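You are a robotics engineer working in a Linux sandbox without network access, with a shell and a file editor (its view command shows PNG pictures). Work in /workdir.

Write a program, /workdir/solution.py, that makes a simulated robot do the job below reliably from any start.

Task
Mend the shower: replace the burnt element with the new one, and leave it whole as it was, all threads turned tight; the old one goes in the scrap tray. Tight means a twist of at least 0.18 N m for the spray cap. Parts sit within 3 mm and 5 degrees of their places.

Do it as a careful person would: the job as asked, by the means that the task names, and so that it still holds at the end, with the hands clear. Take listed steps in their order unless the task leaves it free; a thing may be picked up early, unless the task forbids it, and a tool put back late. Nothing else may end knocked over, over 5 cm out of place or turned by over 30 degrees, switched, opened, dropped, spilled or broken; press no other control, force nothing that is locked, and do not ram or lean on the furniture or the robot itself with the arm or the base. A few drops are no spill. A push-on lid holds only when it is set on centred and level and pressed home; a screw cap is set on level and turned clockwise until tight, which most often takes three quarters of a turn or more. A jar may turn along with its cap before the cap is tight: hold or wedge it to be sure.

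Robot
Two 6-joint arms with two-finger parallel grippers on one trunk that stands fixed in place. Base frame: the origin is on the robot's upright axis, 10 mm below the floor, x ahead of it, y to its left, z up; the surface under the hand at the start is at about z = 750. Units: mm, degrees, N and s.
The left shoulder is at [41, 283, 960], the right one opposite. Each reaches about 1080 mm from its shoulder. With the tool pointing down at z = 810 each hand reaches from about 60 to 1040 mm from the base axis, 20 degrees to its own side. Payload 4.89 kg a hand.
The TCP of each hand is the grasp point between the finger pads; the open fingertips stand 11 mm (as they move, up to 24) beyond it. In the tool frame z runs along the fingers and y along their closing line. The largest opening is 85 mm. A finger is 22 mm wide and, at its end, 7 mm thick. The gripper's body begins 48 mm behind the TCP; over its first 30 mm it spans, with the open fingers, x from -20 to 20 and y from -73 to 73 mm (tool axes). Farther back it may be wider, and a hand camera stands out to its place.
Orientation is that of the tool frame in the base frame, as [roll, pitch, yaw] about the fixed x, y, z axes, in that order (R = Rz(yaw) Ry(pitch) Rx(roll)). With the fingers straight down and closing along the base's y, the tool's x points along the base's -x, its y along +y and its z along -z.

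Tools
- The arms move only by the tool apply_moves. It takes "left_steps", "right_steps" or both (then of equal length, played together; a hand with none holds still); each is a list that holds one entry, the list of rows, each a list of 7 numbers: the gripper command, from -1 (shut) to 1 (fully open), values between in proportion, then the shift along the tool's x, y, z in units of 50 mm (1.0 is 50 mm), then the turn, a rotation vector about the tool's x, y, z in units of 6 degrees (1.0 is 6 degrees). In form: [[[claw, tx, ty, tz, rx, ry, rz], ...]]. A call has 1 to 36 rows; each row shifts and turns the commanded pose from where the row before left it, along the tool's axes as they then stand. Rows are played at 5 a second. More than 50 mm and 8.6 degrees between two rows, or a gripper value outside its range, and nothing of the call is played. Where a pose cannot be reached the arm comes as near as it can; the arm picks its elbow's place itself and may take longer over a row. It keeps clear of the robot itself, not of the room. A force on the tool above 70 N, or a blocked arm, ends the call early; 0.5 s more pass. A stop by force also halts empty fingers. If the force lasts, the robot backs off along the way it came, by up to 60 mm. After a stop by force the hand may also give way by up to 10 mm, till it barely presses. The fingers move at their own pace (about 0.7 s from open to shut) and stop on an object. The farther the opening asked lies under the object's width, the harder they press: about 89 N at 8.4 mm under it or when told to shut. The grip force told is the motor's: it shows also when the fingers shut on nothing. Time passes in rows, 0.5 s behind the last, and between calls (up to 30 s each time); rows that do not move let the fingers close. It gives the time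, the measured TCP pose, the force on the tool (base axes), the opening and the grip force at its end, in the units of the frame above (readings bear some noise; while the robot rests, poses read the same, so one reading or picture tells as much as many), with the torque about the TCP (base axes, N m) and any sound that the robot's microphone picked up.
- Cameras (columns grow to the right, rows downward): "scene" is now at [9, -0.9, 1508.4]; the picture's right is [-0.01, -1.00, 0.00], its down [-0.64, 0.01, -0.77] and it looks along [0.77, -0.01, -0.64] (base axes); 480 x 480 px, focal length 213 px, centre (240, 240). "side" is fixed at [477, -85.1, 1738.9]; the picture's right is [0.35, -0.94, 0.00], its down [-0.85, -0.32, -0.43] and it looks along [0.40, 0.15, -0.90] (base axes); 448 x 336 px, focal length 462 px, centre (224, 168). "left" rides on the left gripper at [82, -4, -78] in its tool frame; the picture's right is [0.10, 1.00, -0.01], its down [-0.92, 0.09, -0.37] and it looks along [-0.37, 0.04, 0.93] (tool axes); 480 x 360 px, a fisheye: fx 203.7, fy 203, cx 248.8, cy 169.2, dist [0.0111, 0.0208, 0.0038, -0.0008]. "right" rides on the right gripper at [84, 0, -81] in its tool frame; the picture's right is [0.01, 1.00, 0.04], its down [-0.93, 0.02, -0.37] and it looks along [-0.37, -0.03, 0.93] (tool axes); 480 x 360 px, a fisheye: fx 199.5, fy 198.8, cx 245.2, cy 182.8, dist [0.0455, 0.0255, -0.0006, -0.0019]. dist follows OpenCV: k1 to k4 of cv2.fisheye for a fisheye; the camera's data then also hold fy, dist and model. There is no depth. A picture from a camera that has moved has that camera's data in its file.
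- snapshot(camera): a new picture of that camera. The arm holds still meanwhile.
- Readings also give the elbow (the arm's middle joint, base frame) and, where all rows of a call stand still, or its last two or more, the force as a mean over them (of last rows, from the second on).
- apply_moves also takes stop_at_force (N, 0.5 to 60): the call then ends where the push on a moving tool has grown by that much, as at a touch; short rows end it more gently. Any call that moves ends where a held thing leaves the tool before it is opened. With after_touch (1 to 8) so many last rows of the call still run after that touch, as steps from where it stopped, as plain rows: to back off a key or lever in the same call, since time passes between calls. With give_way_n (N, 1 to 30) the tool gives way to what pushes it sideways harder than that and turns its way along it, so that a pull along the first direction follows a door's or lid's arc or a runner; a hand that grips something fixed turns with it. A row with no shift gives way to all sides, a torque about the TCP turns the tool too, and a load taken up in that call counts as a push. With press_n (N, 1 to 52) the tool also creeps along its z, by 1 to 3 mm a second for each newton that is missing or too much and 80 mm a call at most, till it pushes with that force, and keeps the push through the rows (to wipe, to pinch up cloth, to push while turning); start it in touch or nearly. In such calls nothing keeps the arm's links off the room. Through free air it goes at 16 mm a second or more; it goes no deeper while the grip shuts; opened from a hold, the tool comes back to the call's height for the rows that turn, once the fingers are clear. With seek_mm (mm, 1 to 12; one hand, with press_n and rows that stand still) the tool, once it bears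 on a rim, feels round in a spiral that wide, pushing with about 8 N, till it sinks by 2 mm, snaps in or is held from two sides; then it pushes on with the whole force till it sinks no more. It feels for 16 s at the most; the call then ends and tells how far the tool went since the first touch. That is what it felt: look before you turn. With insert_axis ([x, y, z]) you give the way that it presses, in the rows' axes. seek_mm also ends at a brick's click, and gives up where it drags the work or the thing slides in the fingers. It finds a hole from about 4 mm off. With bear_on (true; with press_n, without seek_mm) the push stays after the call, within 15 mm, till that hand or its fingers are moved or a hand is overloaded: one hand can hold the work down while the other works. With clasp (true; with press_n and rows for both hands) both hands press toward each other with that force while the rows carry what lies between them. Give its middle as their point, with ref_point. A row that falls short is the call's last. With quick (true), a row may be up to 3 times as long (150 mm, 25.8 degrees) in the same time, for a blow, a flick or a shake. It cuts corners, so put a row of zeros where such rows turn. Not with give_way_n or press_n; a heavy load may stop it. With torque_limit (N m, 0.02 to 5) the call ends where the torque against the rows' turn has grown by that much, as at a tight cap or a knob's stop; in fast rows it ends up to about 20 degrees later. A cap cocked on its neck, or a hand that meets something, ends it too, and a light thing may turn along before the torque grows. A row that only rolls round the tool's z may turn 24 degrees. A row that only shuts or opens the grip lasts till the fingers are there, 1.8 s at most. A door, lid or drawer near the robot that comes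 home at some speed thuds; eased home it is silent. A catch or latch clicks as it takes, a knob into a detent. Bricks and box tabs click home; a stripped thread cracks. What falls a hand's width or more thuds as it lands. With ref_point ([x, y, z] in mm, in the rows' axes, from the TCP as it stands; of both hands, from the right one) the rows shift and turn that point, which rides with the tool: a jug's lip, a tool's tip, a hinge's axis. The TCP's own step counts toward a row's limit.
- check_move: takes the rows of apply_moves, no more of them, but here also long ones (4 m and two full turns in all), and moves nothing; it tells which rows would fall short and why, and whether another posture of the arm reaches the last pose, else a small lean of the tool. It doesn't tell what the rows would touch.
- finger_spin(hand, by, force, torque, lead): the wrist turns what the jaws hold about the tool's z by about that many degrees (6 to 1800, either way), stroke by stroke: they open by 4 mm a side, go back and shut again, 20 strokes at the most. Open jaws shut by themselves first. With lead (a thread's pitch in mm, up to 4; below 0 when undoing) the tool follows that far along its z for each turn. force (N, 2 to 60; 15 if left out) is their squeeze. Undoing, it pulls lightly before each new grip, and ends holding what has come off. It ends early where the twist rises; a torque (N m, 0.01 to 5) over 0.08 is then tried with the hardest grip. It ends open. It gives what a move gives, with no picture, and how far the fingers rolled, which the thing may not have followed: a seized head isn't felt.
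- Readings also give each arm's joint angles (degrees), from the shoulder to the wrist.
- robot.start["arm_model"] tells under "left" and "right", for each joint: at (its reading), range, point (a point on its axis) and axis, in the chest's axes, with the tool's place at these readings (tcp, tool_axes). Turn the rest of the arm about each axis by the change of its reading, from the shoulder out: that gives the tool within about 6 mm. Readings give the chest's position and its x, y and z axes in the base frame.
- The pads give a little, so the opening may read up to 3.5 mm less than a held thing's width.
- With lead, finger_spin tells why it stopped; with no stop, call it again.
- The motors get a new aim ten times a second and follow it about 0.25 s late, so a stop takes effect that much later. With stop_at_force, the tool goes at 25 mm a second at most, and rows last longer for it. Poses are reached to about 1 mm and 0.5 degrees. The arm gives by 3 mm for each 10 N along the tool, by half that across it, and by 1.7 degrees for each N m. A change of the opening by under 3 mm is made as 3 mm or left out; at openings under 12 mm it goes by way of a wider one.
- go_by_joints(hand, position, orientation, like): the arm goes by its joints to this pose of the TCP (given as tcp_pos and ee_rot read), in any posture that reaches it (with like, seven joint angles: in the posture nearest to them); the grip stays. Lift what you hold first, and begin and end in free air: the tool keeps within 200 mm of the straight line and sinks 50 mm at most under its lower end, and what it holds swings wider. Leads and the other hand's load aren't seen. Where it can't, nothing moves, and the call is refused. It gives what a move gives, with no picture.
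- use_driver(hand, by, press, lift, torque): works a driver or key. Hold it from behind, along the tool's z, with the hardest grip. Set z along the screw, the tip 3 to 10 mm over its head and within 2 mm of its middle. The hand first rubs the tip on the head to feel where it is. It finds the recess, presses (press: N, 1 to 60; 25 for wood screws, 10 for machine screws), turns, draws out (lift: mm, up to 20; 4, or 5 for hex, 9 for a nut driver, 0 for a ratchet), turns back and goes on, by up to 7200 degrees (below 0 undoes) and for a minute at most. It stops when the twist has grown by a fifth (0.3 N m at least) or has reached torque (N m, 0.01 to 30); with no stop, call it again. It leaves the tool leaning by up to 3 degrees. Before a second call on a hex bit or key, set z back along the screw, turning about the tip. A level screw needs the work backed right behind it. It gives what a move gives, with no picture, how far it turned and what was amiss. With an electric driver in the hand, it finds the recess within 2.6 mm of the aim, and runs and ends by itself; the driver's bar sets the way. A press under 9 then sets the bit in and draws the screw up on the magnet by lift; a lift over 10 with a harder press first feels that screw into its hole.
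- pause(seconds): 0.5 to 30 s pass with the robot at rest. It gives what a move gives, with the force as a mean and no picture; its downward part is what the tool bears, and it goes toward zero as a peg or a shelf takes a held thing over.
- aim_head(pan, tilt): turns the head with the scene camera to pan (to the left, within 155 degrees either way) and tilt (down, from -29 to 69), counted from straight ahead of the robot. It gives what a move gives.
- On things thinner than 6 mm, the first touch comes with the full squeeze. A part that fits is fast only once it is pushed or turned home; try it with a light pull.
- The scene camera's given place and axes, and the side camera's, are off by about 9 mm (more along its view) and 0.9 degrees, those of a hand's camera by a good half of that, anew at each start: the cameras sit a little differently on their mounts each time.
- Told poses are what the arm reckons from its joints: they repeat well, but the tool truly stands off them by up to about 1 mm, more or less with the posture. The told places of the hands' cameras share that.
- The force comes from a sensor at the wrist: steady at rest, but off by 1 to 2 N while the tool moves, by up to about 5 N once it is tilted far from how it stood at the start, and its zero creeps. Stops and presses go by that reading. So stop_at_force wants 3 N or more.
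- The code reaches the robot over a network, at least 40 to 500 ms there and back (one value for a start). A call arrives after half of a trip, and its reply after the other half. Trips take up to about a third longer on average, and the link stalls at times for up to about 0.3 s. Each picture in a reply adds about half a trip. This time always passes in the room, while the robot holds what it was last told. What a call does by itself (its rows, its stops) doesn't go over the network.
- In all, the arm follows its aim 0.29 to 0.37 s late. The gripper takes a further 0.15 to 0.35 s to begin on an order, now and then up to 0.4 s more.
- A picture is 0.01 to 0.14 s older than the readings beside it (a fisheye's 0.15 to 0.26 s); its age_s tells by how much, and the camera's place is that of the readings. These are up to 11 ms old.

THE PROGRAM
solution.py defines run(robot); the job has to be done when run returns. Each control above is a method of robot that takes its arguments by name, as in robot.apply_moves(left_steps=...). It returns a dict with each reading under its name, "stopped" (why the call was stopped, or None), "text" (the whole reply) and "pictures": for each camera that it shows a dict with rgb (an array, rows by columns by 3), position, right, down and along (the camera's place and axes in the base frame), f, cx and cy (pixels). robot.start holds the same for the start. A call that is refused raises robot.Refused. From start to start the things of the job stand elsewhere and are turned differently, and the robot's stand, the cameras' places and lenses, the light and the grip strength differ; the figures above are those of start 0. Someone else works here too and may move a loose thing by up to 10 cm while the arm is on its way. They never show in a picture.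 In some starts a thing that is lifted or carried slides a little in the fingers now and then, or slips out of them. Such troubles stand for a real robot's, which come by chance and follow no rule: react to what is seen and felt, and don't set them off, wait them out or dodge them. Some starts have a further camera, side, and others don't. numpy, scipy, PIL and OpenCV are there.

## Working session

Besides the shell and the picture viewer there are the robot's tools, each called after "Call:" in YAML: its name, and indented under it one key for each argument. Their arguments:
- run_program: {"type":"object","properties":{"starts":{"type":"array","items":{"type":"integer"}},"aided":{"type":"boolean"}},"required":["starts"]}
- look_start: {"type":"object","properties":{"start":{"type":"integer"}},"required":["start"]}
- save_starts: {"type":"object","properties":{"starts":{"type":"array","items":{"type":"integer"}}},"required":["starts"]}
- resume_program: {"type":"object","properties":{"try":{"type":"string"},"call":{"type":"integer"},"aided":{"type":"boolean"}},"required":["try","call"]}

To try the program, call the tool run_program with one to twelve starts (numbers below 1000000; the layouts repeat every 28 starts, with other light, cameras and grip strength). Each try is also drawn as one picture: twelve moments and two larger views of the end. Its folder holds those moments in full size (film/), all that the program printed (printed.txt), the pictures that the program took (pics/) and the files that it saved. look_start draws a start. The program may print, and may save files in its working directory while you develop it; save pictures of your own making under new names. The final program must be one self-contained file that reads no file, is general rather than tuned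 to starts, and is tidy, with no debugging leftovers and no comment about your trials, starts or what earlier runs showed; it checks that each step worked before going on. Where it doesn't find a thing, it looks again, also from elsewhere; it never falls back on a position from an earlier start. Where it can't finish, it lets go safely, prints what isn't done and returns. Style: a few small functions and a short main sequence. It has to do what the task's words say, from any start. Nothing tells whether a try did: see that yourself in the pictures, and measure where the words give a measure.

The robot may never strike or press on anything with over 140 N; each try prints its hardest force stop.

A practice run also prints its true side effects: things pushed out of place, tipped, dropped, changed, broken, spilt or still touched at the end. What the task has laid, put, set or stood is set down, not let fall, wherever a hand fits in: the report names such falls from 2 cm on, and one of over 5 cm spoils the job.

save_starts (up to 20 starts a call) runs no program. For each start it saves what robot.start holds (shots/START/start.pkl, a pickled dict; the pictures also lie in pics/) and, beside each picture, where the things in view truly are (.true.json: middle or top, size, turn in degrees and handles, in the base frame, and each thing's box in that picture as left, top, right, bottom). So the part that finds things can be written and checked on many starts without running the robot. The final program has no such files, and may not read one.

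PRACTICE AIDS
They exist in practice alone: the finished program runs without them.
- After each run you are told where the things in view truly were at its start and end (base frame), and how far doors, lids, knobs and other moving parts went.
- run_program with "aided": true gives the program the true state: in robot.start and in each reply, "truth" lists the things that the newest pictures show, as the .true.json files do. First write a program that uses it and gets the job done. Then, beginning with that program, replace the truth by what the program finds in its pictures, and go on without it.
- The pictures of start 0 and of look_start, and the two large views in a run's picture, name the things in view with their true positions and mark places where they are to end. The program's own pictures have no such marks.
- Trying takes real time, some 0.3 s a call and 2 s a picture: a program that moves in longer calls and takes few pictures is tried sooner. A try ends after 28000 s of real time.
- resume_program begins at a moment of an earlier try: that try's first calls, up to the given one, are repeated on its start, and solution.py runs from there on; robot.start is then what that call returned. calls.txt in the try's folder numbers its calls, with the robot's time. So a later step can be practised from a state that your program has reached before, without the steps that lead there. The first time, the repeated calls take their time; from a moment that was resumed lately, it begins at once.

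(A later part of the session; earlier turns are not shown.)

```bash
cd /workdir && wc -l src/*.py && cat src/a_geom.py src/b_view.py src/c_table.py
```

```text
  138 src/a_geom.py
  107 src/b_view.py
  154 src/c_table.py
  184 src/d_parts.py
  210 src/e_hand.py
  232 src/f_handling.py
  296 src/g_job.py
 1321 total
"""Mend the electric shower: open it, swap the heating element, close it again.

Lengths are in mm, angles in degrees, poses are 4 x 4 matrices in the base frame.
A part's pose sits in the middle of its top, with z running down its axis to its foot.
"""
import functools
import itertools

import cv2
import numpy as np
from numpy.linalg import inv, norm
from scipy import ndimage
from scipy.optimize import least_squares, minimize
from scipy.spatial.transform import Rotation

X, Y, Z = np.eye(3)


class Trouble(Exception):
    """A step did not work."""


# ---------------------------------------------------------------- geometry

def unit(v):
    v = np.asarray(v, float)
    return v / np.maximum(norm(v, axis=-1, keepdims=True), 1e-9)


def heading(v):
    return np.degrees(np.arctan2(v[1], v[0]))


def level(degrees):
    return np.array([np.cos(np.radians(degrees)), np.sin(np.radians(degrees)), 0.])


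def wrap(angle, period=360.):
    return (angle + period / 2) % period - period / 2


def at_height(p, z):
    return np.array([p[0], p[1], z], float)


def pose(p, axes=np.eye(3)):
    T = np.eye(4)
    T[:3, :3], T[:3, 3] = axes, p
    return T


def origin(T):
    return T[..., :3, 3]


def axis(T):
    return T[..., :3, 2]


def turn(vector):
    """The pose of a turn about a vector, by its length."""
    return pose(0., cv2.Rodrigues(np.radians(vector))[0])


def turn_between(a, b):
    """The vector, in the axes of pose a, of the turn that leads to pose b."""
    return Rotation.from_matrix(a[:3, :3].T @ b[:3, :3]).as_rotvec(degrees=True)


def leant(T, lean, toward):
    """A pose tipped about its origin, so that what pointed down leans toward a heading."""
    return pose(origin(T)) @ turn(lean * level(toward - 90)) @ pose(-origin(T)) @ T


def frame(p, x, z):
    """The pose at p with the given z, and an x as near as can be to the given one."""
    y = unit(np.cross(z, x))
    return pose(p, np.column_stack([np.cross(y, unit(z)), y, unit(z)]))


def down(p, yaw=0.):
    """The pose at p whose z points down; at yaw 0 a hand's camera is on the robot's side."""
    return frame(p, -level(yaw), -Z)


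def between(a, b, roll=0., step=40., swing=8.):
    """The poses that lead from a (left out) to b, with a further roll about their own z."""
    spin = turn_between(a, b)
    n = int(max(norm(origin(b) - origin(a)) / step, norm(spin + roll * Z) / swing)) + 1
    return np.array([pose(t * (origin(b) - origin(a))) @ a @ turn(t * spin) @ turn(t * roll * Z)
                     for t in np.arange(1, n + 1) / n])


def climb(score, steps, rounds=2):
    """The offsets, of about the size of the steps, at which a score is highest, and that score."""
    free = np.diag(np.asarray(steps, float))[np.nonzero(steps)]
    x = np.zeros(len(free))
    for size in .4 ** np.arange(rounds):
        corners = x + size * np.vstack([0 * x, np.eye(len(x))])
        x = minimize(lambda x: -score(x @ free), x, method='Nelder-Mead',
                     options=dict(initial_simplex=corners, xatol=.03, fatol=np.inf)).x
    return x @ free, score(x @ free)


def nudged(T, offsets):
    """A pose shifted along and turned about its own axes."""
    return T @ pose(offsets[:3]) @ turn(offsets[3:6])


def shoulder(side):
    return np.array([60., 420. * side, 960.])


def arm_posture(side, poses):
    """Elbow-up postures for tool poses (side: 1 left, -1 right).

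    Gives the slack (negative out of reach or beyond a joint's range), the corners of
    the links from the elbow to the wrist, and the angle of the last joint."""
    base, tx, tz = shoulder(side), poses[:, :3, 0], axis(poses)
    wrist3 = origin(poses) - 242 * tz
    d = wrist3 - base
    far = np.maximum(norm(d[:, :2], axis=1), 135)
    pan = np.arctan2(d[:, 1], d[:, 0]) + side * np.arcsin(134 / far)
    u = np.column_stack([np.cos(pan), np.sin(pan), 0 * pan])
    v = np.cross(Z, u)
    a = unit(np.cross(tz, v))
    wrist2 = wrist3 - 100 * a
    out, up = np.sum((wrist2 - base) * u, 1), wrist2[:, 2] - base[2]
    span = np.hypot(out, up)
    bend = np.arccos(np.clip((span ** 2 - 425 ** 2 - 392.2 ** 2) / (2 * 425 * 392.2), -1, 1))
    lift = np.arctan2(out, up) - np.arctan2(392.2 * np.sin(bend), 425 + 392.2 * np.cos(bend))
    elbow = base + 425 * (np.sin(lift)[:, None] * u + np.cos(lift)[:, None] * Z)
    pitch = np.degrees(lift + bend + np.arctan2(a[:, 2], np.sum(a * u, 1)))
    sway = np.degrees(np.arcsin(np.clip(np.sum(tz * v, 1), -1, 1)))
    roll = np.degrees(np.arctan2(-np.sum(np.cross(a, tx) * tz, 1), -np.sum(a * tx, 1)))
    slack = np.min([816.5 - span, far - 260, 3 * (150 - np.degrees(bend)), 3 * (150 - abs(pitch - 103)),
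                    3 * (70 - abs(sway)), 3 * (171 - abs(roll))], axis=0)
    return slack, np.stack([elbow, wrist2 + 134 * side * v, wrist2, wrist3], axis=1), roll


# ---------------------------------------------------------------- cameras

def blur(image, sigma):
    return cv2.GaussianBlur(np.float32(image), (0, 0), sigma)


def disc(radius):
    return cv2.getStructuringElement(cv2.MORPH_ELLIPSE, (2 * radius + 1,) * 2)


def patch(centre, reach, step, across=X, along=Y):
    """A square grid of points about a centre."""
    s = np.arange(-reach, reach + step / 2, step)
    return centre + s[:, None, None] * across + s[None, :, None] * along


class View:
    """A picture of a hand's fisheye camera, with the correction of its seat and its white."""

    def __init__(self, picture, mount, white):
        self.rgb = np.ascontiguousarray(picture['rgb'], np.uint8)
        self.grey = np.float32(self.rgb).mean(2)
        self.mount, self.white = mount, white
        self.told = frame(picture['position'], picture['right'], picture['along'])
        self.focal = np.array([picture['f'], picture['fy']])
        self.centre = np.array([picture['cx'], picture['cy']]) - .5
        self.dist = np.r_[np.array(picture['dist'])[::-1], 1.]
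        self.correct()

    def correct(self):
        seat = nudged(self.told, self.mount)
        self.place, self.axes = origin(seat), seat[:3, :3]

    def project(self, points):
        local = (np.asarray(points) - self.place) @ self.axes
        off = np.maximum(np.hypot(local[..., 0], local[..., 1]), 1e-9)
        angle = np.minimum(np.arctan2(off, local[..., 2]), 1.6)
        scale = angle * np.polyval(self.dist, angle ** 2) / off
        return local[..., :2] * scale[..., None] * self.focal + self.centre

    def rays(self, pixels):
        flat = (np.asarray(pixels, float) - self.centre) / self.focal
        angles = np.linspace(0, 1.6, 801)
        angle = np.interp(norm(flat, axis=-1), angles * np.polyval(self.dist, angles ** 2), angles)[..., None]
        return np.concatenate([unit(flat) * np.sin(angle), np.cos(angle)], axis=-1) @ self.axes.T

    def sample(self, image, grid, outside=0.):
        """What an image made from this picture shows at a grid of points in the room."""
        return cv2.remap(np.float32(image), np.float32(self.project(grid)), None, cv2.INTER_LINEAR,
                         borderValue=(outside,) * 4)

    def lit(self):
        """The pixels that are clear of the black fingers and corners."""
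        dark = cv2.morphologyEx(np.uint8(blur(self.rgb.max(2), 1) < 35), cv2.MORPH_OPEN, disc(3))
        return cv2.dilate(dark, disc(7)) == 0

    def warmth(self):
        """About 1 for the element's orange, 0 for grey and black, -1 for the cup's blue."""
        r, g, b = cv2.split(np.float32(blur(self.rgb, .6) / self.white))
        return 2.8 * (r - b) / (r + g + b + .3)

    def features(self):
        points, codes = cv2.SIFT_create(contrastThreshold=.02, enable_precise_upscale=True).detectAndCompute(
            np.uint8(self.grey), np.uint8(self.lit))
        return np.array([k.pt for k in points]), np.sqrt(codes / codes.sum(1, keepdims=True))


def crossings(a, b, in_a, in_b):
    """Where the rays of matched points in two views meet, how far off, and by how many pixels they miss."""
    ra, rb, base = a.rays(in_a), b.rays(in_b), b.place - a.place
    normal = np.cross(ra, rb)
    size = np.maximum(np.sum(normal ** 2, 1), 1e-9)
    far = np.array([np.sum(np.cross(base, r) * normal, 1) / size for r in (rb, ra)])
    miss = a.focal[0] * (normal @ base) / np.sqrt(size) / np.maximum(norm(far, axis=0), 1e-9)
    return a.place + far[0][:, None] * ra, far.min(0), miss


def matches(a, b):
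    (in_a, code_a), (in_b, code_b) = a.features, b.features
    unlike = 1 - code_a @ code_b.T
    best, two = unlike.argmin(1), np.partition(unlike, 1, axis=1)
    sure = (unlike.argmin(0)[best] == np.arange(len(best))) & (two[:, 0] < .6 * two[:, 1])
    in_a, in_b = in_a[sure], in_b[best[sure]]
    _, far, miss = crossings(a, b, in_a, in_b)
    sound = (far > 60) & (far < 2000) & (abs(miss) < 4 + 2000 / np.maximum(far, 1))
    return a, b, in_a[sound], in_b[sound]


def calibrate(views, mounts):
    """Corrects the seats of both hand cameras so that their pictures agree; gives the points that they share."""
    pairs = [matches(a, b) for a, b in itertools.combinations(views, 2) if norm(a.place - b.place) > 40]
    pairs = [pair for pair in pairs if len(pair[2]) >= 8]

    def errors(x):
        mounts[:] = x.reshape(2, 6)
        for view in views:
            view.correct()
        return np.concatenate([crossings(*pair)[2] / .3 for pair in pairs] + list(mounts / np.repeat([5, .5], 3)))

    for tolerance in (5, 1):
        errors(least_squares(errors, mounts.flatten(), loss='cauchy', f_scale=tolerance, max_nfev=12).x)
    return np.concatenate([points[abs(miss) < 1] for points, _, miss in (crossings(*pair) for pair in pairs)])


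# ---------------------------------------------------------------- the table and what stands on it

ROUGH_TABLE = 745.
TALLEST = 290.


def grain(view, grid, within):
    """The fine texture that a view shows on a plane, inside a mask."""
    ok = (view.sample(within, grid) > .99) & (norm(grid - view.place, axis=-1) < 900)
    shade = view.sample(np.log(blur(view.grey, .8) + 10), grid) * ok
    fine, coarse = (blur(shade, s) / (blur(ok, s) + 1e-6) for s in (1, 3))
    return np.tanh((fine - coarse) / .015) * ok


def on_table(view, image):
    """The usual value of an image over the middle of the table."""
    middle = patch(np.array([750, 0, ROUGH_TABLE]), 240, 8, X, 2 * Y)
    return np.median(view.sample(image, middle)[view.sample(view.lit, middle) > .99], axis=0)


def plain_regions(view):
    """Numbers the regions of a picture that have the table's tint and no sharp edge in them."""
    shade = np.log(np.float32(view.rgb) + 10)
    fine = blur(shade, 1.1) - blur(shade, 3)
    slope = norm([cv2.Sobel(fine, -1, 1, 0), cv2.Sobel(fine, -1, 0, 1)], axis=0).max(2) / 8
    tint = (blur(shade, 1.5) - on_table(view, shade)).std(2)
    faint = max(.007, 2.8 * on_table(view, slope))
    edge = ndimage.binary_propagation(slope > 2 * faint, np.ones((3, 3)), slope > faint)
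    plain = np.uint8(~edge & (tint < .09) & view.lit & (view.grey < 250))
    return cv2.dilate(np.uint16(ndimage.label(cv2.erode(plain, disc(4)))[0]), disc(4))


def table_height(views, guess=ROUGH_TABLE):
    """The height of the plane on which the textures of all views fall together."""
    plain = [plain_regions(view) > 0 for view in views]

    def agreement(z):
        grid = patch(np.array([750, 0, z]), 450, 5)
        grains = np.array([grain(view, grid, mask) for view, mask in zip(views, plain)])
        return np.sum(grains.sum(0) ** 2) / np.sum(grains ** 2)

    for step in (8, 2, .5):
        guess = max(guess + step * np.arange(-5, 6), key=agreement)
    return guess


def largest(mask):
    blobs = ndimage.label(mask)[0]
    return mask & (blobs == np.bincount(blobs.ravel(), mask.ravel()).argmax())


def hull(mask):
    return cv2.fillConvexPoly(np.zeros(mask.shape, np.uint8), cv2.convexHull(cv2.findNonZero(np.uint8(mask))), 1) > 0


def bare_table(views, grid):
    """For each view, where on the table's plane it sees the bare top: plain, and grained as in the others."""
    regions = [plain_regions(view) for view in views]
    grains = [grain(view, grid, r > 0) for view, r in zip(views, regions)]
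    for view, region, own in zip(views, regions, grains):
        rest, number = sum(grains) - own, np.int32(np.rint(view.sample(region, grid)) * (own != 0))
        terms = own * rest, own ** 2, rest ** 2, own != 0
        both, a, b, size = (np.bincount(number.ravel(), t.ravel())[number] + 1e-9 for t in terms)
        whole = both / np.sqrt(a * b) > .42 + 3 / np.sqrt(size)
        both, a, b, size = (blur(t, 4) + 1e-9 for t in terms)
        yield ndimage.binary_opening(whole & (both / np.sqrt(a * b) > .3), disc(3))


def spot_oblong(views, centre, reach, hue, outline, within):
    """Searches a level plane for a shape of a hue: how well it matches, its middle and its long direction."""
    grid, flat, votes, seen, found = patch(centre, reach, 4), patch(0 * Z, 160, 4), 0, .01, []
    for view in views:
        tone, depth, _ = cv2.split(cv2.cvtColor(view.sample(view.rgb / view.white, grid), cv2.COLOR_RGB2HSV))
        lit = view.sample(view.lit, grid)
        votes, seen = votes + lit * (depth > .3) * (abs(wrap(tone - hue)) < 14), seen + lit
    image = np.float32(np.clip(2.5 * votes / seen - .5, 0, 1) * within(grid))
    for degrees in range(0, 360, 5):
        out = outline(flat @ level(degrees), flat @ level(degrees + 90))
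        inside, around = out < 0, abs(out - 20) < 10
        match = cv2.filter2D(image, -1, inside / inside.sum() - around / around.sum())
        found.append((match.max(), grid.reshape(-1, 3)[match.argmax()], level(degrees)))
    return max(found, key=lambda f: f[0])


def off_tray(along, across):
    return np.maximum(abs(along) - 75, abs(across) - 54)


def off_board(along, across):
    """How far points lie off the bare wood of the board that carries the shower."""
    return np.max([abs(along) - 112, abs(across) - 68, 48 - np.hypot(along - 36, across)], axis=0)


def before_leaflet(points, layers):
    """Which cells lie in the free air over the leaflet's leaning front, found as a plane among the points."""
    points = points[(abs(points[:, 2] - layers[0, 0, 0, 2] - 160) < 130) & (points[:, 0] < 1400)]
    trio = points[np.random.default_rng(0).integers(len(points), size=(3, 500))]
    normals = unit(np.cross(trio[1] - trio[0], trio[2] - trio[0]))
    near = (abs(points @ normals.T - np.sum(normals * trio[0], 1)) < 5) & (abs(abs(normals[:, 2]) - .35) < .2)
    on = points[near[:, near.sum(0).argmax()]]
    normal = np.linalg.svd(on - on.mean(0), full_matrices=False)[2][2]
    ahead, along = (layers - on.mean(0)) @ normal * np.sign(normal[2]), unit(np.cross(normal, Z))
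    first, last = np.percentile(on @ along, [1, 99]) + [-40, 40]
    return (ahead > 8) & (ahead[0] < 30) & (layers @ along > first) & (layers @ along < last)


def behind(view, image, grid, layers):
    """What an image on the table's grid holds behind the points of the layers, as seen from a view."""
    eye, corner = view.place, grid[0, 0]
    feet = eye + (layers - eye) * (corner[2] - eye[2]) / (layers[..., 2:] - eye[2])
    return np.array([cv2.remap(np.float32(image), where, None, cv2.INTER_LINEAR)
                     for where in np.float32((feet - corner)[..., 1::-1] / 4)])


class Relief:
    """A height map of the table: whatever the pictures do not see the bare top through is solid."""

    def __init__(self, views, points, table):
        grid = patch(np.array([800, 0, table]), 800, 4)[75:-75]
        self.cells = patch(np.array([800, 0, table]), 800, 10)[30:-30]
        layers = np.array([self.cells + h * Z for h in np.arange(0, TALLEST, 10)])
        bares = list(bare_table(views, grid))
        top = hull(largest(ndimage.binary_opening(sum(bares) > 1, disc(3))))
        counts = sum(behind(view, np.dstack([bare, top * view.sample(view.lit & (view.grey < 250), grid)]), grid, layers)
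                     for view, bare in zip(views, bares))
        through, seen = counts[..., 0], counts[..., 1]
        solid = through < np.clip(.27 * seen, .9, np.where(layers[..., 2] < table + 100, 3.5, 1.9))
        solid &= ~before_leaflet(points, layers)
        self.inland = cv2.resize(4 * ndimage.distance_transform_edt(top), self.cells.shape[1::-1])
        self.plainness = through[0] / (seen[0] + 1)
        self.height = np.zeros(self.inland.shape)
        layer = foot = ndimage.binary_dilation(ndimage.binary_opening(solid[0] & (self.inland > 30)))
        for k in range(len(solid)):
            layer = solid[k] & foot & ndimage.binary_dilation(layer)
            self.height[layer] = 10 * k + 10

    def settle(self, middle, along, half, height):
        """Puts a known height in the place of the estimate, over an oblong."""
        flat = self.cells - middle
        self.height[(abs(flat @ along) < half[0]) & (abs(flat @ np.cross(Z, along)) < half[1])] = height
        self.air = 10 * ndimage.distance_transform_edt(np.arange(0, 450, 10) > ndimage.grey_opening(self.height, 2)[..., None])

    def distance(self, points):
        index = np.moveaxis(points - self.cells[0, 0], -1, 0) / 10
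        return ndimage.map_coordinates(self.air, index, order=1, mode='nearest')

    def within(self, points):
        return self.at(self.inland, points) > 10

    def at(self, image, points):
        """What an image on the map's cells holds under the points."""
        return ndimage.map_coordinates(image, np.moveaxis(points - self.cells[0, 0], -1, 0)[:2] / 10, order=1)
```

```bash
cd /workdir && cat src/d_parts.py
```

```text
# ---------------------------------------------------------------- the parts, by their looks

SPRAY_HOLES = np.array([r * level(360 * k / n) for r, n in ((6, 6), (13, 12), (20, 24)) for k in range(n)])
CIRCLE = np.array([level(a) for a in range(0, 360, 15)])
PINS = 7. * np.array([X, -X])
STANDING, LYING, ASKEW, AXIAL = (2, 2, 0, 0, 0, 0), (0, 3, 3, 8, 0, 0), (2, 2, 0, 4, 4, 0), (0, 0, 2, 0, 0, 0)


def placed(T, points):
    return points @ T[:3, :3].T + origin(T)


class Part:
    """A round part of the shower, made of cylinders: from, to (counted from its top), radius, tone.

    In its seat its top stands `rise` over the socket. A hand takes it from above with the TCP `depth` under its top,
    or crosswise at its `waist`, and shuts by `squeeze` under its width."""

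    def __init__(self, size):
        self.size, self.pose = size, None
        self.length, self.rise, self.waist = size * np.array([self.length, self.rise, self.waist])
        self.pieces = np.array(self.pieces) * [size, size, size, 1]
        self.width, self.radius = 2 * self.pieces[0, 2], self.pieces[:, 2].max()
        self.to_middle = pose(self.length / 2 * Z)

    @property
    def middle(self):
        return origin(self.pose @ self.to_middle)

    def lying(self, middle, degrees):
        return frame(middle, Z, level(degrees)) @ inv(self.to_middle)

    def drawing(self, view, T, corner, shape):
        """The part's tones as a view would show them, three times enlarged."""
        canvas, eye = np.zeros(shape, np.float32), (view.place - origin(T)) @ axis(T)
        for start, end, radius, tone in sorted(self.pieces, key=lambda p: -abs(np.clip(eye, p[0], p[1]) - eye)):
            rims = placed(T, np.vstack([radius * CIRCLE + start * Z, radius * CIRCLE + end * Z]))
            outline = cv2.convexHull(np.int32(16 * (3 * (view.project(rims) - corner) + 1)))
            cv2.fillConvexPoly(canvas, outline, tone, shift=4)
        return canvas

    def fit(self, views, T, steps):
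        """How well the part matches the views (up to 1) at its best pose near T, and that pose."""
        middle, crops = T @ self.to_middle, []
        for view in views:
            half = int(view.focal[0] * (self.length / 2 + 22) / norm(origin(middle) - view.place))
            centre = np.rint(view.project(origin(middle)))
            crop = cv2.getRectSubPix(np.float32(self.tone(view)), (2 * half + 1,) * 2, centre)
            crops.append((view, centre - half, cv2.resize(crop, None, fx=3, fy=3)))

        def score(x):
            total = 0
            for view, corner, crop in crops:
                drawn = self.drawing(view, nudged(middle, x) @ inv(self.to_middle), corner, crop.shape)
                near = cv2.dilate(drawn, np.ones((19, 19), np.uint8)) > 0
                a, b = drawn[near], crop[near]
                if len(a):
                    total += np.mean((a - a.mean()) * b) / (a.std() * np.hypot(b.std(), .1) + 1e-9)
            return total / len(crops)

        x, match = climb(score, steps)
        return match, nudged(middle, x) @ inv(self.to_middle)

    def spot(self, views, centre, reach, within):
        """The pose, on its side on the table about a centre, in which the part matches the views best."""
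        grid, flat, found = patch(centre + self.radius * Z, reach, 1.5), patch(0 * Z, 45, 1.5), []
        weights = [view.sample(view.lit, grid) / norm(grid - view.place, axis=-1) ** 4 + 1e-16 for view in views]
        image = np.average([view.sample(self.tone(view), grid) for view in views], axis=0, weights=weights)
        image = np.float32(image * within(grid))
        for degrees in range(0, 360, 15):
            along, across = flat @ level(degrees) + self.length / 2, abs(flat @ level(degrees + 90))
            stencil = blur(sum(t * ((along > a) & (along <= b) & (across < r)) for a, b, r, t in self.pieces), 1.3)
            near = (along > -10) & (along < self.pieces[-1, 1] + 10) & (across < self.radius + 10)
            stencil = np.float32((stencil - stencil[near].mean()) * near)
            mean, square = (cv2.filter2D(i, -1, np.float32(near / near.sum())) for i in (image, image ** 2))
            match = cv2.filter2D(image, -1, stencil / norm(stencil)) / np.sqrt(square - mean ** 2 + .01)
            found.append((match.max(), self.lying(grid.reshape(-1, 3)[match.argmax()], degrees)))
        return max(found, key=lambda f: f[0])[1]

    def find(self, views, centre, reach, within):
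        """Searches the table about a centre: how well the part matches, and its pose."""
        T = self.spot(views, centre, reach, within)
        middle = origin(T @ self.to_middle)
        guesses = [(T, LYING), (self.lying(middle, heading(-axis(T))), LYING),
                   (down(at_height(middle, centre[2] + self.length)), STANDING)]
        views = sorted(views, key=lambda v: norm(v.place - middle) / (v.sample(v.lit, patch(middle, 30, 10)).mean() + .01))
        return max((self.fit(views[:3], *guess) for guess in guesses), key=lambda f: f[0])


class Element(Part):
    name, length, rise, waist, depth, squeeze = 'new element', 57, 48.6, 29.5, -10.5, 20
    pieces = [(0, 13, 11.5, 1), (13, 42.5, 10.8, .25), (42.5, 46.7, 13, 1)]

    def tone(self, view):
        return np.clip(view.warmth, 0, 1)

    def pin_roll(self, view, T):
        """The roll, from the x of a pose, of the line through the two pins, from a view of the foot; or None."""
        r, g, _ = cv2.split(blur(view.rgb, .6) / view.white)
        flat = patch(0 * Z, 18, .5)
        yellow = view.sample(g / (r + .05), placed(T, self.size * flat + self.pieces[-1, 1] * Z))
        brass = np.clip(yellow - np.median(yellow[norm(flat, axis=-1) < 9]) - .06, 0, .15)
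        face = ndimage.binary_erosion(hull(largest(ndimage.binary_opening(brass == 0, disc(2)))), disc(2))
        spread, lines = np.linalg.eigh(np.cov(flat[face].T, aweights=brass[face] + 1e-6))
        return heading(lines[:, 2]) if spread[2] > 30 and spread[1] < 10 else None


class BurntElement(Element):
    name = 'burnt element'

    def tone(self, view):
        return np.clip(1.5 - 3 * view.grey / view.white.mean(), 0, 1)


class Cup(Part):
    name, length, rise, waist, depth, squeeze = 'heating cup', 55, 55, 38, 12, 4
    pieces = [(0, 55, 19, 1)]

    def tone(self, view):
        return np.clip(-3 * view.warmth - .4, 0, 1)


class Cap(Part):
    name, length, rise, waist, depth, squeeze = 'spray cap', 63, 62.6, 42, 16, 5
    pieces = [(0, 63, 27.5, 1)]

    def fit(self, views, T, steps):
        match, T, _ = spot_holes(views[0], T, 12, [self.size])
        return match, fit_holes(views, T, self.size, [*np.divide(steps[:5], 3), 2, 0])[0]

    def find(self, views, centre, reach, within):
        return max((spot_holes(view, down(centre + self.length * Z), reach, [self.size])[:2] for view in views),
                   key=lambda f: f[0])


def spot_holes(view, T, reach, sizes):
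    """Searches the plane of a pose for the cap's spray holes: how well they match, their pose and size."""
    grid, found = patch(origin(T), reach + 25, .5, T[:3, 0], T[:3, 1]), []
    shade = blur(np.log(view.sample(view.grey, grid) + 5), 1.8)
    xx, xy, yy = (cv2.Sobel(shade, -1, a, b) for a, b in ((2, 0), (1, 1), (0, 2)))
    dots = blur(np.tanh(np.maximum((xx + yy) / 2 - np.hypot((xx - yy) / 2, xy), 0) / .018), 1.2)
    for size, spin in itertools.product(sizes, range(-28, 30, 4)):
        stencil = np.zeros((101, 101), np.float32)
        stencil[tuple(np.int32(50.5 + 2 * size * placed(turn(spin * Z), SPRAY_HOLES)).T[:2])] = .11
        _, match, _, (col, row) = cv2.minMaxLoc(cv2.filter2D(dots, -1, blur(stencil, 1.5) - blur(stencil, 4)))
        found.append((match, pose(grid[row, col], T[:3, :3]) @ turn(spin * Z), size))
    return max(found, key=lambda f: f[0])


def fit_holes(views, T, size, steps):
    """The cap's pose and size at which its spray holes lie best on the dark dots."""
    shades = [np.log(view.grey + 5) for view in views]
    darks = [np.minimum(blur(shade, 2.5) - blur(shade, .8), .3) for shade in shades]

    def score(x):
        holes = placed(nudged(T, x), SPRAY_HOLES[None] * (size + x[6]))
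        return np.mean([view.sample(dark, holes) for view, dark in zip(views, darks)])

    x, _ = climb(score, steps, 3)
    return nudged(T, x), size + x[6]


def nearest_to_rays(views, points):
    """The point at which the rays from the views through their points meet."""
    squares = [np.eye(3) - np.outer(*[unit(p - view.place)] * 2) for view, p in zip(views, points)]
    return np.linalg.solve(sum(squares), sum(square @ p for square, p in zip(squares, points)))


def fit_socket(views, T, size):
    """How well the socket's two brass rings match near a pose (up to 1), and their pose, with x along their line."""
    points = np.vstack([size * PINS[:, None] + r * CIRCLE for r in (3.1, 1, 5.4)])
    pattern = unit(np.repeat([4, -1, -3], 2 * len(CIRCLE)))
    glows = [np.float32(np.maximum(view.rgb / view.white @ [1, 0, -1], 0)) for view in views]

    def score(T):
        seen = np.array([view.sample(glow, placed(T, points)).ravel() for view, glow in zip(views, glows)])
        return np.mean(unit(seen - seen.mean(1, keepdims=True)) @ pattern)

    offsets = itertools.product((-1.5, 0, 1.5), (-1.5, 0, 1.5), range(-6, 7, 2), [0], [0], range(0, 180, 12))
    T = max((nudged(T, x) for x in offsets), key=score)
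    x, match = climb(lambda x: score(nudged(T, x)), [.6, .6, 1, 0, 0, 5], 3)
    return match, nudged(T, x)
```

```bash
cd /workdir && cat src/e_hand.py
```

```text
# ---------------------------------------------------------------- the arms

OPEN = 85.
HAND_BALLS = [(0, 45, -60, 30), (0, -45, -60, 30), (0, 0, -90, 42), (0, 0, -135, 48), (0, 0, -185, 48),
              (-35, 0, -80, 25), (84, 0, -85, 30), (45, 0, -110, 30)]


def in_jaws(hold, part):
    """A hold as the closed jaws make it: the part's axis midway between them, its y along the tool's."""
    along = unit(axis(hold) * [1, 0, 1])
    return frame(origin(hold @ part.to_middle) * [1, 0, 1], np.cross(Y, along), along) @ inv(part.to_middle)


class Hand:
    """An arm with its gripper and camera; load is the part that it holds, hold that part's pose in the tool."""

    def __init__(self, bench, name, side, mount):
        self.bench, self.name, self.side, self.mount = bench, name, side, mount
        self.white, self.opening, self.load, self.hold = np.ones(3, np.float32), OPEN, None, None
        self.read(bench.robot.start)

    def read(self, reply):
        axes = Rotation.from_euler('xyz', reply[f'{self.name}_ee_rot'], degrees=True).as_matrix()
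        self.pose = pose(reply[f'{self.name}_tcp_pos'], axes)
        self.force, self.torque, self.width, self.grip = (
            np.array(reply[f'{self.name}_{key}']) for key in ('contact_force', 'torque', 'gripper_width', 'grasp_force'))

    def play(self, poses=(), rest=2, **options):
        """Moves through the poses, then rests for some rows; tells why it stopped early, if it did."""
        claw, path = self.opening / 42.5 - 1, [self.pose, *poses]
        rows = [[claw, *origin(inv(a) @ b) / 50, *turn_between(a, b) / 6] for a, b in zip(path, path[1:])]
        rows = np.array(rows + [[claw, 0, 0, 0, 0, 0, 0]] * rest)
        self.heard = ''
        for some in np.array_split(rows, (len(rows) + 35) // 36):
            reply = self.bench.robot.apply_moves(**{f'{self.name}_steps': [some.tolist()]}, **options)
            self.heard += ''.join(line for line in reply['text'].splitlines() if 'heard' in line)
            self.bench.read(reply)
            if reply['stopped']:
                return reply['stopped']

    def follow(self, poses):
        """Moves through free air and settles on the last pose."""
        stopped = self.play(poses)
        if not stopped and (norm(origin(self.pose - poses[-1])) > .4 or norm(turn_between(self.pose, poses[-1])) > .3):
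            stopped = self.play(between(self.pose, poses[-1]))
        if stopped:
            raise Trouble(f'the {self.name} arm was {stopped}')

    def move(self, goal):
        self.follow(self.route(self.pose, goal))

    def feel(self, goal, force=4., step=4.):
        """Creeps toward a pose; tells whether it met something on the way."""
        return bool(self.play(between(self.pose, goal, step=step), rest=1, stop_at_force=force))

    def lower(self, goal, beyond):
        """Creeps down to a pose and a little beyond; tells whether the load came to bear."""
        return self.feel(pose(6 * Z) @ goal) or self.feel(pose(-beyond * Z) @ goal, step=1.2)

    def draw_back(self, by=50):
        self.move(self.pose @ pose(-by * Z))

    def jaws(self, opening):
        self.opening = min(opening, OPEN)
        self.play(rest=3)

    def grasp(self, part):
        self.jaws(part.width - part.squeeze)
        if self.grip < 5 or not part.width - 6 < self.width < 2 * part.radius + 4:
            self.let_go(part)
            raise Trouble(f'the fingers did not get hold of the {part.name}')
        self.load, self.hold = part, in_jaws(inv(self.pose) @ part.pose, part)

    def take(self, part, grip):
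        """Feels its way to a pose with the open fingers, and shuts them on the part."""
        if not self.feel(grip, 5):
            self.move(grip)
        if norm(origin(self.pose - grip)) > 4:
            self.draw_back()
            raise Trouble(f'the fingers did not get around the {part.name}')
        self.grasp(part)

    def release(self, part):
        self.load = None
        self.jaws(2 * part.radius + 14)

    def let_go(self, part):
        self.release(part)
        self.draw_back()

    @property
    def by_top(self):
        return axis(self.hold)[2] > .7

    def look(self):
        return View(self.bench.robot.snapshot(camera=self.name)['pictures'][self.name], self.mount, self.white)

    def balls(self, poses, whole=True):
        """Centres and radii of balls that cover the arm; if whole, its fingers and load too."""
        own = list(HAND_BALLS)
        if whole:
            own += [(0, s * (self.opening / 2 + y), z, 18) for s in (1, -1) for y, z in ((4, 8), (15, -25))]
            if self.load:
                own.append((*origin(self.hold @ self.load.to_middle), np.hypot(self.load.radius, self.load.length / 2)))
        own, links = np.array(own, float), arm_posture(self.side, poses)[1]
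        forearm = np.linspace(links[:, 0], links[:, 1], 7, axis=1)
        centres = origin(poses)[:, None] + np.einsum('nij,bj->nbi', poses[:, :3, :3], own[:, :3])
        return np.concatenate([centres, forearm, links[:, 2:]], axis=1), np.r_[own[:, 3], [58] * 9]

    def room(self, poses, whole=True):
        """The free space around the arm at each pose; far below zero where the pose is out of reach."""
        centres, radii = self.balls(poses, whole)
        free = self.bench.relief.distance(centres)
        for part in self.bench.loose_parts():
            gap = norm(centres - part.middle, axis=-1) - np.hypot(part.radius, part.length / 2)
            at_work = ~np.bool_(whole) & (norm(origin(poses) - part.middle, axis=-1, keepdims=True) < 60)
            free = np.where(at_work, free, np.minimum(free, gap))
        if whole:
            other = self.bench.other(self)
            theirs, sizes = other.balls(other.pose[None])
            free = np.minimum(free, np.min(norm(centres[:, :, None] - theirs[0], axis=-1) - sizes, axis=-1))
        slack = arm_posture(self.side, poses)[0]
        return np.where(slack > 0, np.min(free - radii, axis=1), slack - 200)

    def easiest(self, options, back=0., whole=False):
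        """Of (cost, pose) options the best pose that has room, also some way back along its z; else None."""
        costs, poses = map(np.array, zip(*options))
        room = np.minimum(self.room(poses, whole), self.room(poses @ pose(-back * Z), whole))
        best = np.argmin(costs + np.maximum(30 - room, 0) ** 2 / 100)
        return poses[best] if room[best] > -5 else None

    def outward(self, point):
        return heading(point - shoulder(self.side))

    def raised(self, T, z):
        """A pose lifted to a height, and leant outward as far as the arm needs for that."""
        T = pose(max(z - T[2, 3], 0) * Z) @ T
        tries = np.array([leant(T, lean, self.outward(origin(T))) for lean in range(0, 60, 4)])
        return tries[np.argmax(np.minimum(arm_posture(self.side, tries)[0], 6))]

    def route(self, *stations):
        """Straight legs through the stations, with the wrist rolling the way that its range allows."""
        legs = []
        for a, b in zip(stations, stations[1:]):
            roll = arm_posture(self.side, np.array([a, *between(a, b)]))[2]
            legs.append(between(a, b, roll[-1] - np.unwrap(roll, period=360)[-1], 30))
        return np.concatenate(legs)

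    def travel(self, goal):
        """Goes to a pose by the lowest arch that is clear."""
        lowest = self.bench.table + (170 if norm(origin(goal - self.pose)[:2]) > 120 else 50)
        routes = [self.route(self.pose, self.raised(self.pose, z), self.raised(goal, z), goal)
                  for z in np.arange(lowest, self.bench.table + TALLEST + 150, 30)]
        route = min(routes, key=lambda r: np.sum(np.maximum(25 - self.room(r), 0) ** 2) + 10 * len(r))
        if self.room(route).min() < min(0, *self.room(np.array([self.pose, goal]))) - 20:
            raise Trouble(f'the {self.name} arm has no clear way')
        self.follow(route)

    def rest(self):
        aside = down([480, 400 * self.side, ROUGH_TABLE + TALLEST + 90])
        if norm(origin(aside - self.pose)) > 5:
            self.travel(aside)

    def look_at(self, point):
        """A picture from as nearly above a point as there is room for."""
        options = [(far / 40 + lean / 8 + norm(turn_between(self.pose, down(point, yaw))) / 90,
                    leant(down(point, yaw), lean, self.outward(point)) @ pose([-70, 0, -far]))
                   for far in (120, 170, 230, 300) for lean in (0, 15, 30, 45) for yaw in range(0, 360, 30)]
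        goal = self.easiest(options, whole=True)
        if goal is None:
            raise Trouble(f'the {self.name} camera cannot get over the place')
        self.travel(goal)
        return self.look()


class Bench:
    """The robot and all that it has found out about the work."""

    def __init__(self, robot):
        self.robot, self.mounts, self.parts = robot, np.zeros((2, 6)), []
        self.standpoints = itertools.cycle([(0, 0, 0), (-40, 25, 20), (-70, -15, 40)])
        self.hands = Hand(self, 'left', 1, self.mounts[0]), Hand(self, 'right', -1, self.mounts[1])

    def seat(self, part):
        return self.socket @ pose(-part.rise * Z)

    def other(self, hand):
        return self.hands[hand is self.hands[0]]

    def nearer(self, point):
        return self.hands[int(point[1] < 0)]

    def holder(self, part):
        return next((hand for hand in self.hands if hand.load is part), None)

    def loose_parts(self):
        return [part for part in self.parts if part.pose is not None and not self.holder(part)]

    def read(self, reply):
        for hand in self.hands:
            hand.read(reply)
        for hand in self.hands:
            part = hand.load
            if part:
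                part.pose = hand.pose @ hand.hold
                if hand.grip < 4:
                    hand.load = part.pose = None
                    raise Trouble(f'the {part.name} slipped out of the fingers')
```

```bash
cd /workdir && cat src/f_handling.py
```

```text
# ---------------------------------------------------------------- finding and handling the parts

SURVEY = [(640, 130, 1120, 25, 0, 0), (810, 150, 1100, 0, -8, 0), (880, 300, 1100, -90, 15, 0),
          (900, 480, 1110, -140, 20, 0), (780, 480, 1110, 0, 35, 90), (600, 330, 1130, 0, 40, -90)]
MATCH = .6


def survey(bench):
    """Pictures of the whole table from both hands, taken high above it and each time from other places."""
    views, shift = [], np.array(next(bench.standpoints))
    for (*place, yaw, lean, toward), hand in itertools.product(SURVEY, bench.hands):
        hand.move(leant(down((place + shift) * [1, hand.side, 1], hand.side * yaw), lean, hand.side * toward))
        views.append(hand.look())
    return views


def locate(bench, part):
    """Finds a part on the table: near where it was, else by a new survey."""
    for _ in range(4):
        if part.pose is None:
            for hand in bench.hands:
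                hand.rest()
            part.pose = part.find(survey(bench), np.array([750, 0, bench.table]), 680, bench.relief.within)[1]
        place = at_height(part.middle, bench.table)
        hand = bench.nearer(place)
        bench.other(hand).rest()
        match, found = part.find([hand.look_at(part.middle)], place, 150, bench.relief.within)
        part.pose = found if match > MATCH else None
        if match > MATCH and norm((part.middle - place)[:2]) < 35:
            return
    raise Trouble(f'the {part.name} was not found')


def grip_on(hand, part, slant=1.):
    """The best pose in which to take a part, or None: from above if it stands, else across its waist.

    The slant limits how far the hand may hang over the top of a lying part."""
    if axis(part.pose)[2] < -.9:
        place = origin(part.pose) - part.depth * Z
        return hand.easiest([(abs(yaw) / 60, down(place, yaw)) for yaw in range(-170, 180, 10)], 60)
    options, waist = [], origin(part.pose @ pose(part.waist * Z))
    for way, lean, toward in itertools.product((1, -1), range(0, 40, 4), range(0, 360, 30)):
        z = axis(leant(down(waist), lean, toward))
        T = frame(waist, way * axis(part.pose), z)
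        if z @ axis(part.pose) < slant and abs(T[2, 1]) < .35:
            cost = lean / 5 + 10 * abs(T[2, 1]) + T[0, 0] / 2 + (way < 0)
            options.append((cost, T @ pose(-(14 + abs(T[2, :2]) @ [9, 18]) * Z)))
    return hand.easiest(options, 50)


def pick(hand, part, grip):
    """Takes a part off the table, after a last look at it from just above."""
    stands = axis(part.pose)[2] < -.9
    hand.bench.other(hand).rest()
    hand.opening = min(2 * part.radius + (36 if stands else 16), OPEN)
    hand.travel(grip @ pose(-55 * Z))
    for back in (35, 0):
        match, seen = part.fit([hand.look()], part.pose, STANDING if stands else LYING)
        if match < MATCH or norm(origin(seen - part.pose)) > 12:
            raise Trouble(f'the {part.name} is no longer where it was')
        grip, part.pose = (pose(origin(seen - part.pose)) if stands else seen @ inv(part.pose)) @ grip, seen
        hand.move(grip @ pose(-35 * Z))
    hand.take(part, grip)
    hand.draw_back()


def inspect(hand):
    """Looks how the load sits in the fingers and corrects its hold; tells whether it had slid."""
    part = hand.load
    if isinstance(part, BurntElement):
        return False
    match, seen = part.fit([hand.look()], part.pose, ASKEW if isinstance(part, Element) else STANDING)
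    was, now = (placed(inv(hand.pose) @ T, np.outer((0, part.length), Z)) for T in (part.pose, seen))
    slid = norm(now - was, axis=1).max() > 4.5
    if match > MATCH and (slid or isinstance(part, Element)):
        top, foot = now if slid or not hand.by_top else was + (now - was) * Y
        hand.hold = frame(top, hand.hold[:3, 0], foot - top)
    return slid


def bring(hand, target, height):
    """Carries the load to a height over a pose; gives the tool's pose that would put it there."""
    hand.travel(pose(height * Z) @ target @ inv(hand.hold))
    inspect(hand)
    hand.move(pose(height * Z) @ target @ inv(hand.hold))
    return target @ inv(hand.hold)


def free_spots(bench, wish):
    """(cost, place) for places on the table that are well clear of all things, cheaper near a wish."""
    relief = bench.relief
    gap = 10 * ndimage.distance_transform_edt((relief.height == 0) & (blur(relief.plainness, 1.5) > .4))
    for part in bench.loose_parts():
        gap = np.minimum(gap, norm((relief.cells - part.middle)[..., :2], axis=-1) - part.radius)
    cost = norm((relief.cells - wish)[..., :2], axis=-1) / 80 - np.minimum(gap, 130) / 15 - np.minimum(relief.inland, 150) / 25
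    fit = ((gap > 50) & (relief.inland > 70))[::3, ::3]
    return sorted(zip(cost[::3, ::3][fit], relief.cells[::3, ::3][fit]), key=lambda spot: spot[0])


def attitudes(hand):
    """(cost, pose) for the ways in which a hand can put its load down at the origin."""
    part = hand.load
    if not hand.by_top:
        flip = turn(180 * Z * (hand.hold[2, 0] > 0))
        return [(abs(way - 180) / 90, part.lying(part.radius * Z, way) @ flip) for way in range(0, 360, 30)]
    if isinstance(part, Element):
        return [((55 - lean) / 5, leant(down(22 * level(way) + 2 * Z, way + roll), lean, way) @ pose(-part.length * Z))
                for lean in (55, 45, 35) for way in range(0, 360, 20) for roll in (180, 150, -150)]
    return [(abs(yaw) / 60, down(part.length * Z, yaw)) for yaw in (0, -45, 45, -90, 90)]


def resting_pose(hand, spots):
    """The best pose in which a hand can leave its load at one of some (cost, place), or None."""
    ways = [(cost, T @ inv(hand.hold)) for cost, T in attitudes(hand)]
    goal = hand.easiest([(cost + more, pose(place) @ T) for cost, place in spots[:80] for more, T in ways], 60)
    return None if goal is None else goal @ hand.hold


def set_down(hand, spots):
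    """Lowers the load at the best of some places until it bears, lets go and draws back."""
    part, target = hand.load, resting_pose(hand, spots)
    if target is None:
        raise Trouble(f'there is no room to set the {part.name} down')
    if not hand.lower(bring(hand, target, 40), 12) or norm(origin(part.pose - target)) > 15:
        hand.move(pose(40 * Z) @ hand.pose)
        raise Trouble(f'the {part.name} did not come to rest where it should')
    hand.let_go(part)


def park(hand):
    """Leaves the load on a free place on the hand's own side."""
    set_down(hand, free_spots(hand.bench, np.array([660, hand.bench.socket[1, 3] + 220 * hand.side, 0])))


def pass_over_table(hand):
    """Leaves the load where the other hand can take it with ease."""
    far_shoulder = shoulder(-hand.side)
    spots = free_spots(hand.bench, np.array([600, 0, 0]))
    set_down(hand, [(cost, place) for cost, place in spots if norm((place - far_shoulder)[:2]) < 850])


def facing(hand, place, lean, roll=0.):
    """A tool pose that leans toward the other hand; at a roll of 90 the camera is underneath."""
    return leant(down(place), lean, -90 * hand.side) @ turn(roll * hand.side * Z)


def meeting_place(bench):
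    """Where over the table the hands can meet: the lowest place that has room for both arms."""
    def cost(place):
        room = min(hand.room(np.array([facing(hand, place, lean, roll) @ pose(-back * Z) for lean in (45, 66)
                                       for roll in (-90, 0, 90) for back in (20, 100)]), False).min()
                   for hand in bench.hands)
        room = min(room, bench.relief.distance(place[None])[0] - 50)
        return place[2] + 20 * max(25 - room, 0) + 2 * max(130 - bench.relief.at(bench.relief.inland, place[None])[0], 0)

    return min((np.array([x, y, bench.table + z]) for x in (620, 560, 500, 440) for y in (0, -60, 60)
                for z in range(140, 380, 40)), key=cost)


def hand_over(giver, taker):
    """Passes the load between a hand that has it across its waist and one that has it by its top."""
    part, place = giver.load, meeting_place(giver.bench)
    by_top, across = (giver, taker) if giver.by_top else (taker, giver)
    target = facing(by_top, place, 45) @ pose(-part.waist * Z)
    grips = {by_top: target @ pose(min(part.depth, 0) * Z),
             across: facing(across, place, 45, -90 if axis(giver.hold)[0] < -.7 else 90) @ pose(-14 * Z)}
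    target = frame(origin(target), np.cross(grips[giver][:3, 1], axis(target)), axis(target))
    taker.rest()
    bring(giver, target, 0)
    taker.opening = min(2 * part.radius + 18, OPEN)
    taker.travel(grips[taker] @ pose(-70 * Z))
    taker.look()
    taker.take(part, grips[taker])
    giver.release(part)
    giver.draw_back(80)


def fetch(bench, part):
    """Gets a part into the working hand, held by its top."""
    worker, helper = bench.worker, bench.other(bench.worker)
    for _ in range(6):
        hand = bench.holder(part)
        if hand is None:
            locate(bench, part)
            first = worker if axis(part.pose)[2] < -.9 else helper
            grips = [(hand, grip_on(hand, part, slant)) for hand, slant in ((first, .1), (worker, 1), (helper, 1))]
            hand, grip = next((choice for choice in grips if choice[1] is not None), (None, None))
            if hand is None:
                raise Trouble(f'there is no room to take the {part.name}')
            pick(hand, part, grip)
        elif hand is worker and hand.by_top:
            return
        elif hand is helper and not hand.by_top and axis(hand.hold)[2] < .2:
            hand_over(helper, worker)
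        else:
            pass_over_table(hand)
    raise Trouble(f'the {part.name} could not be taken by its top')


def show_foot(hand, place, lean, roll, steps):
    """Shows the load's foot to the other hand's camera; gives the picture and the pose seen in it."""
    other, part = hand.bench.other(hand), hand.load
    hand.move(facing(hand, place, lean, roll) @ pose(-57 * Z))
    other.move(facing(other, place, lean, 90) @ pose(-35 * Z))
    view = other.look()
    match, seen = part.fit([view], part.pose, steps)
    if match < MATCH:
        other.draw_back()
        raise Trouble(f'the {part.name} was not seen in the fingers')
    return view, seen


def measure_element(hand):
    """Corrects the hold of the element by views from opposite sides; gives the roll of its pins."""
    part, other, place = hand.load, hand.bench.other(hand), meeting_place(hand.bench)
    other.opening = OPEN
    for each in (hand, other):
        each.travel(facing(each, place, 55, 90) @ pose(-80 * Z))
    both = 0
    for roll in (90, -90):
        seen = show_foot(hand, place, 55, roll, ASKEW)[1]
        both = both + inv(hand.pose) @ seen
    hand.hold = frame(origin(both) / 2, X, axis(both))
    hand.hold = inv(hand.pose) @ part.fit([hand.look()], hand.pose @ hand.hold, AXIAL)[1]
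    pins = part.pin_roll(*show_foot(hand, place, 66, -90, STANDING))
    other.draw_back()
    other.rest()
    if pins is None:
        raise Trouble(f'the pins of the {part.name} were not seen')
    return pins
```

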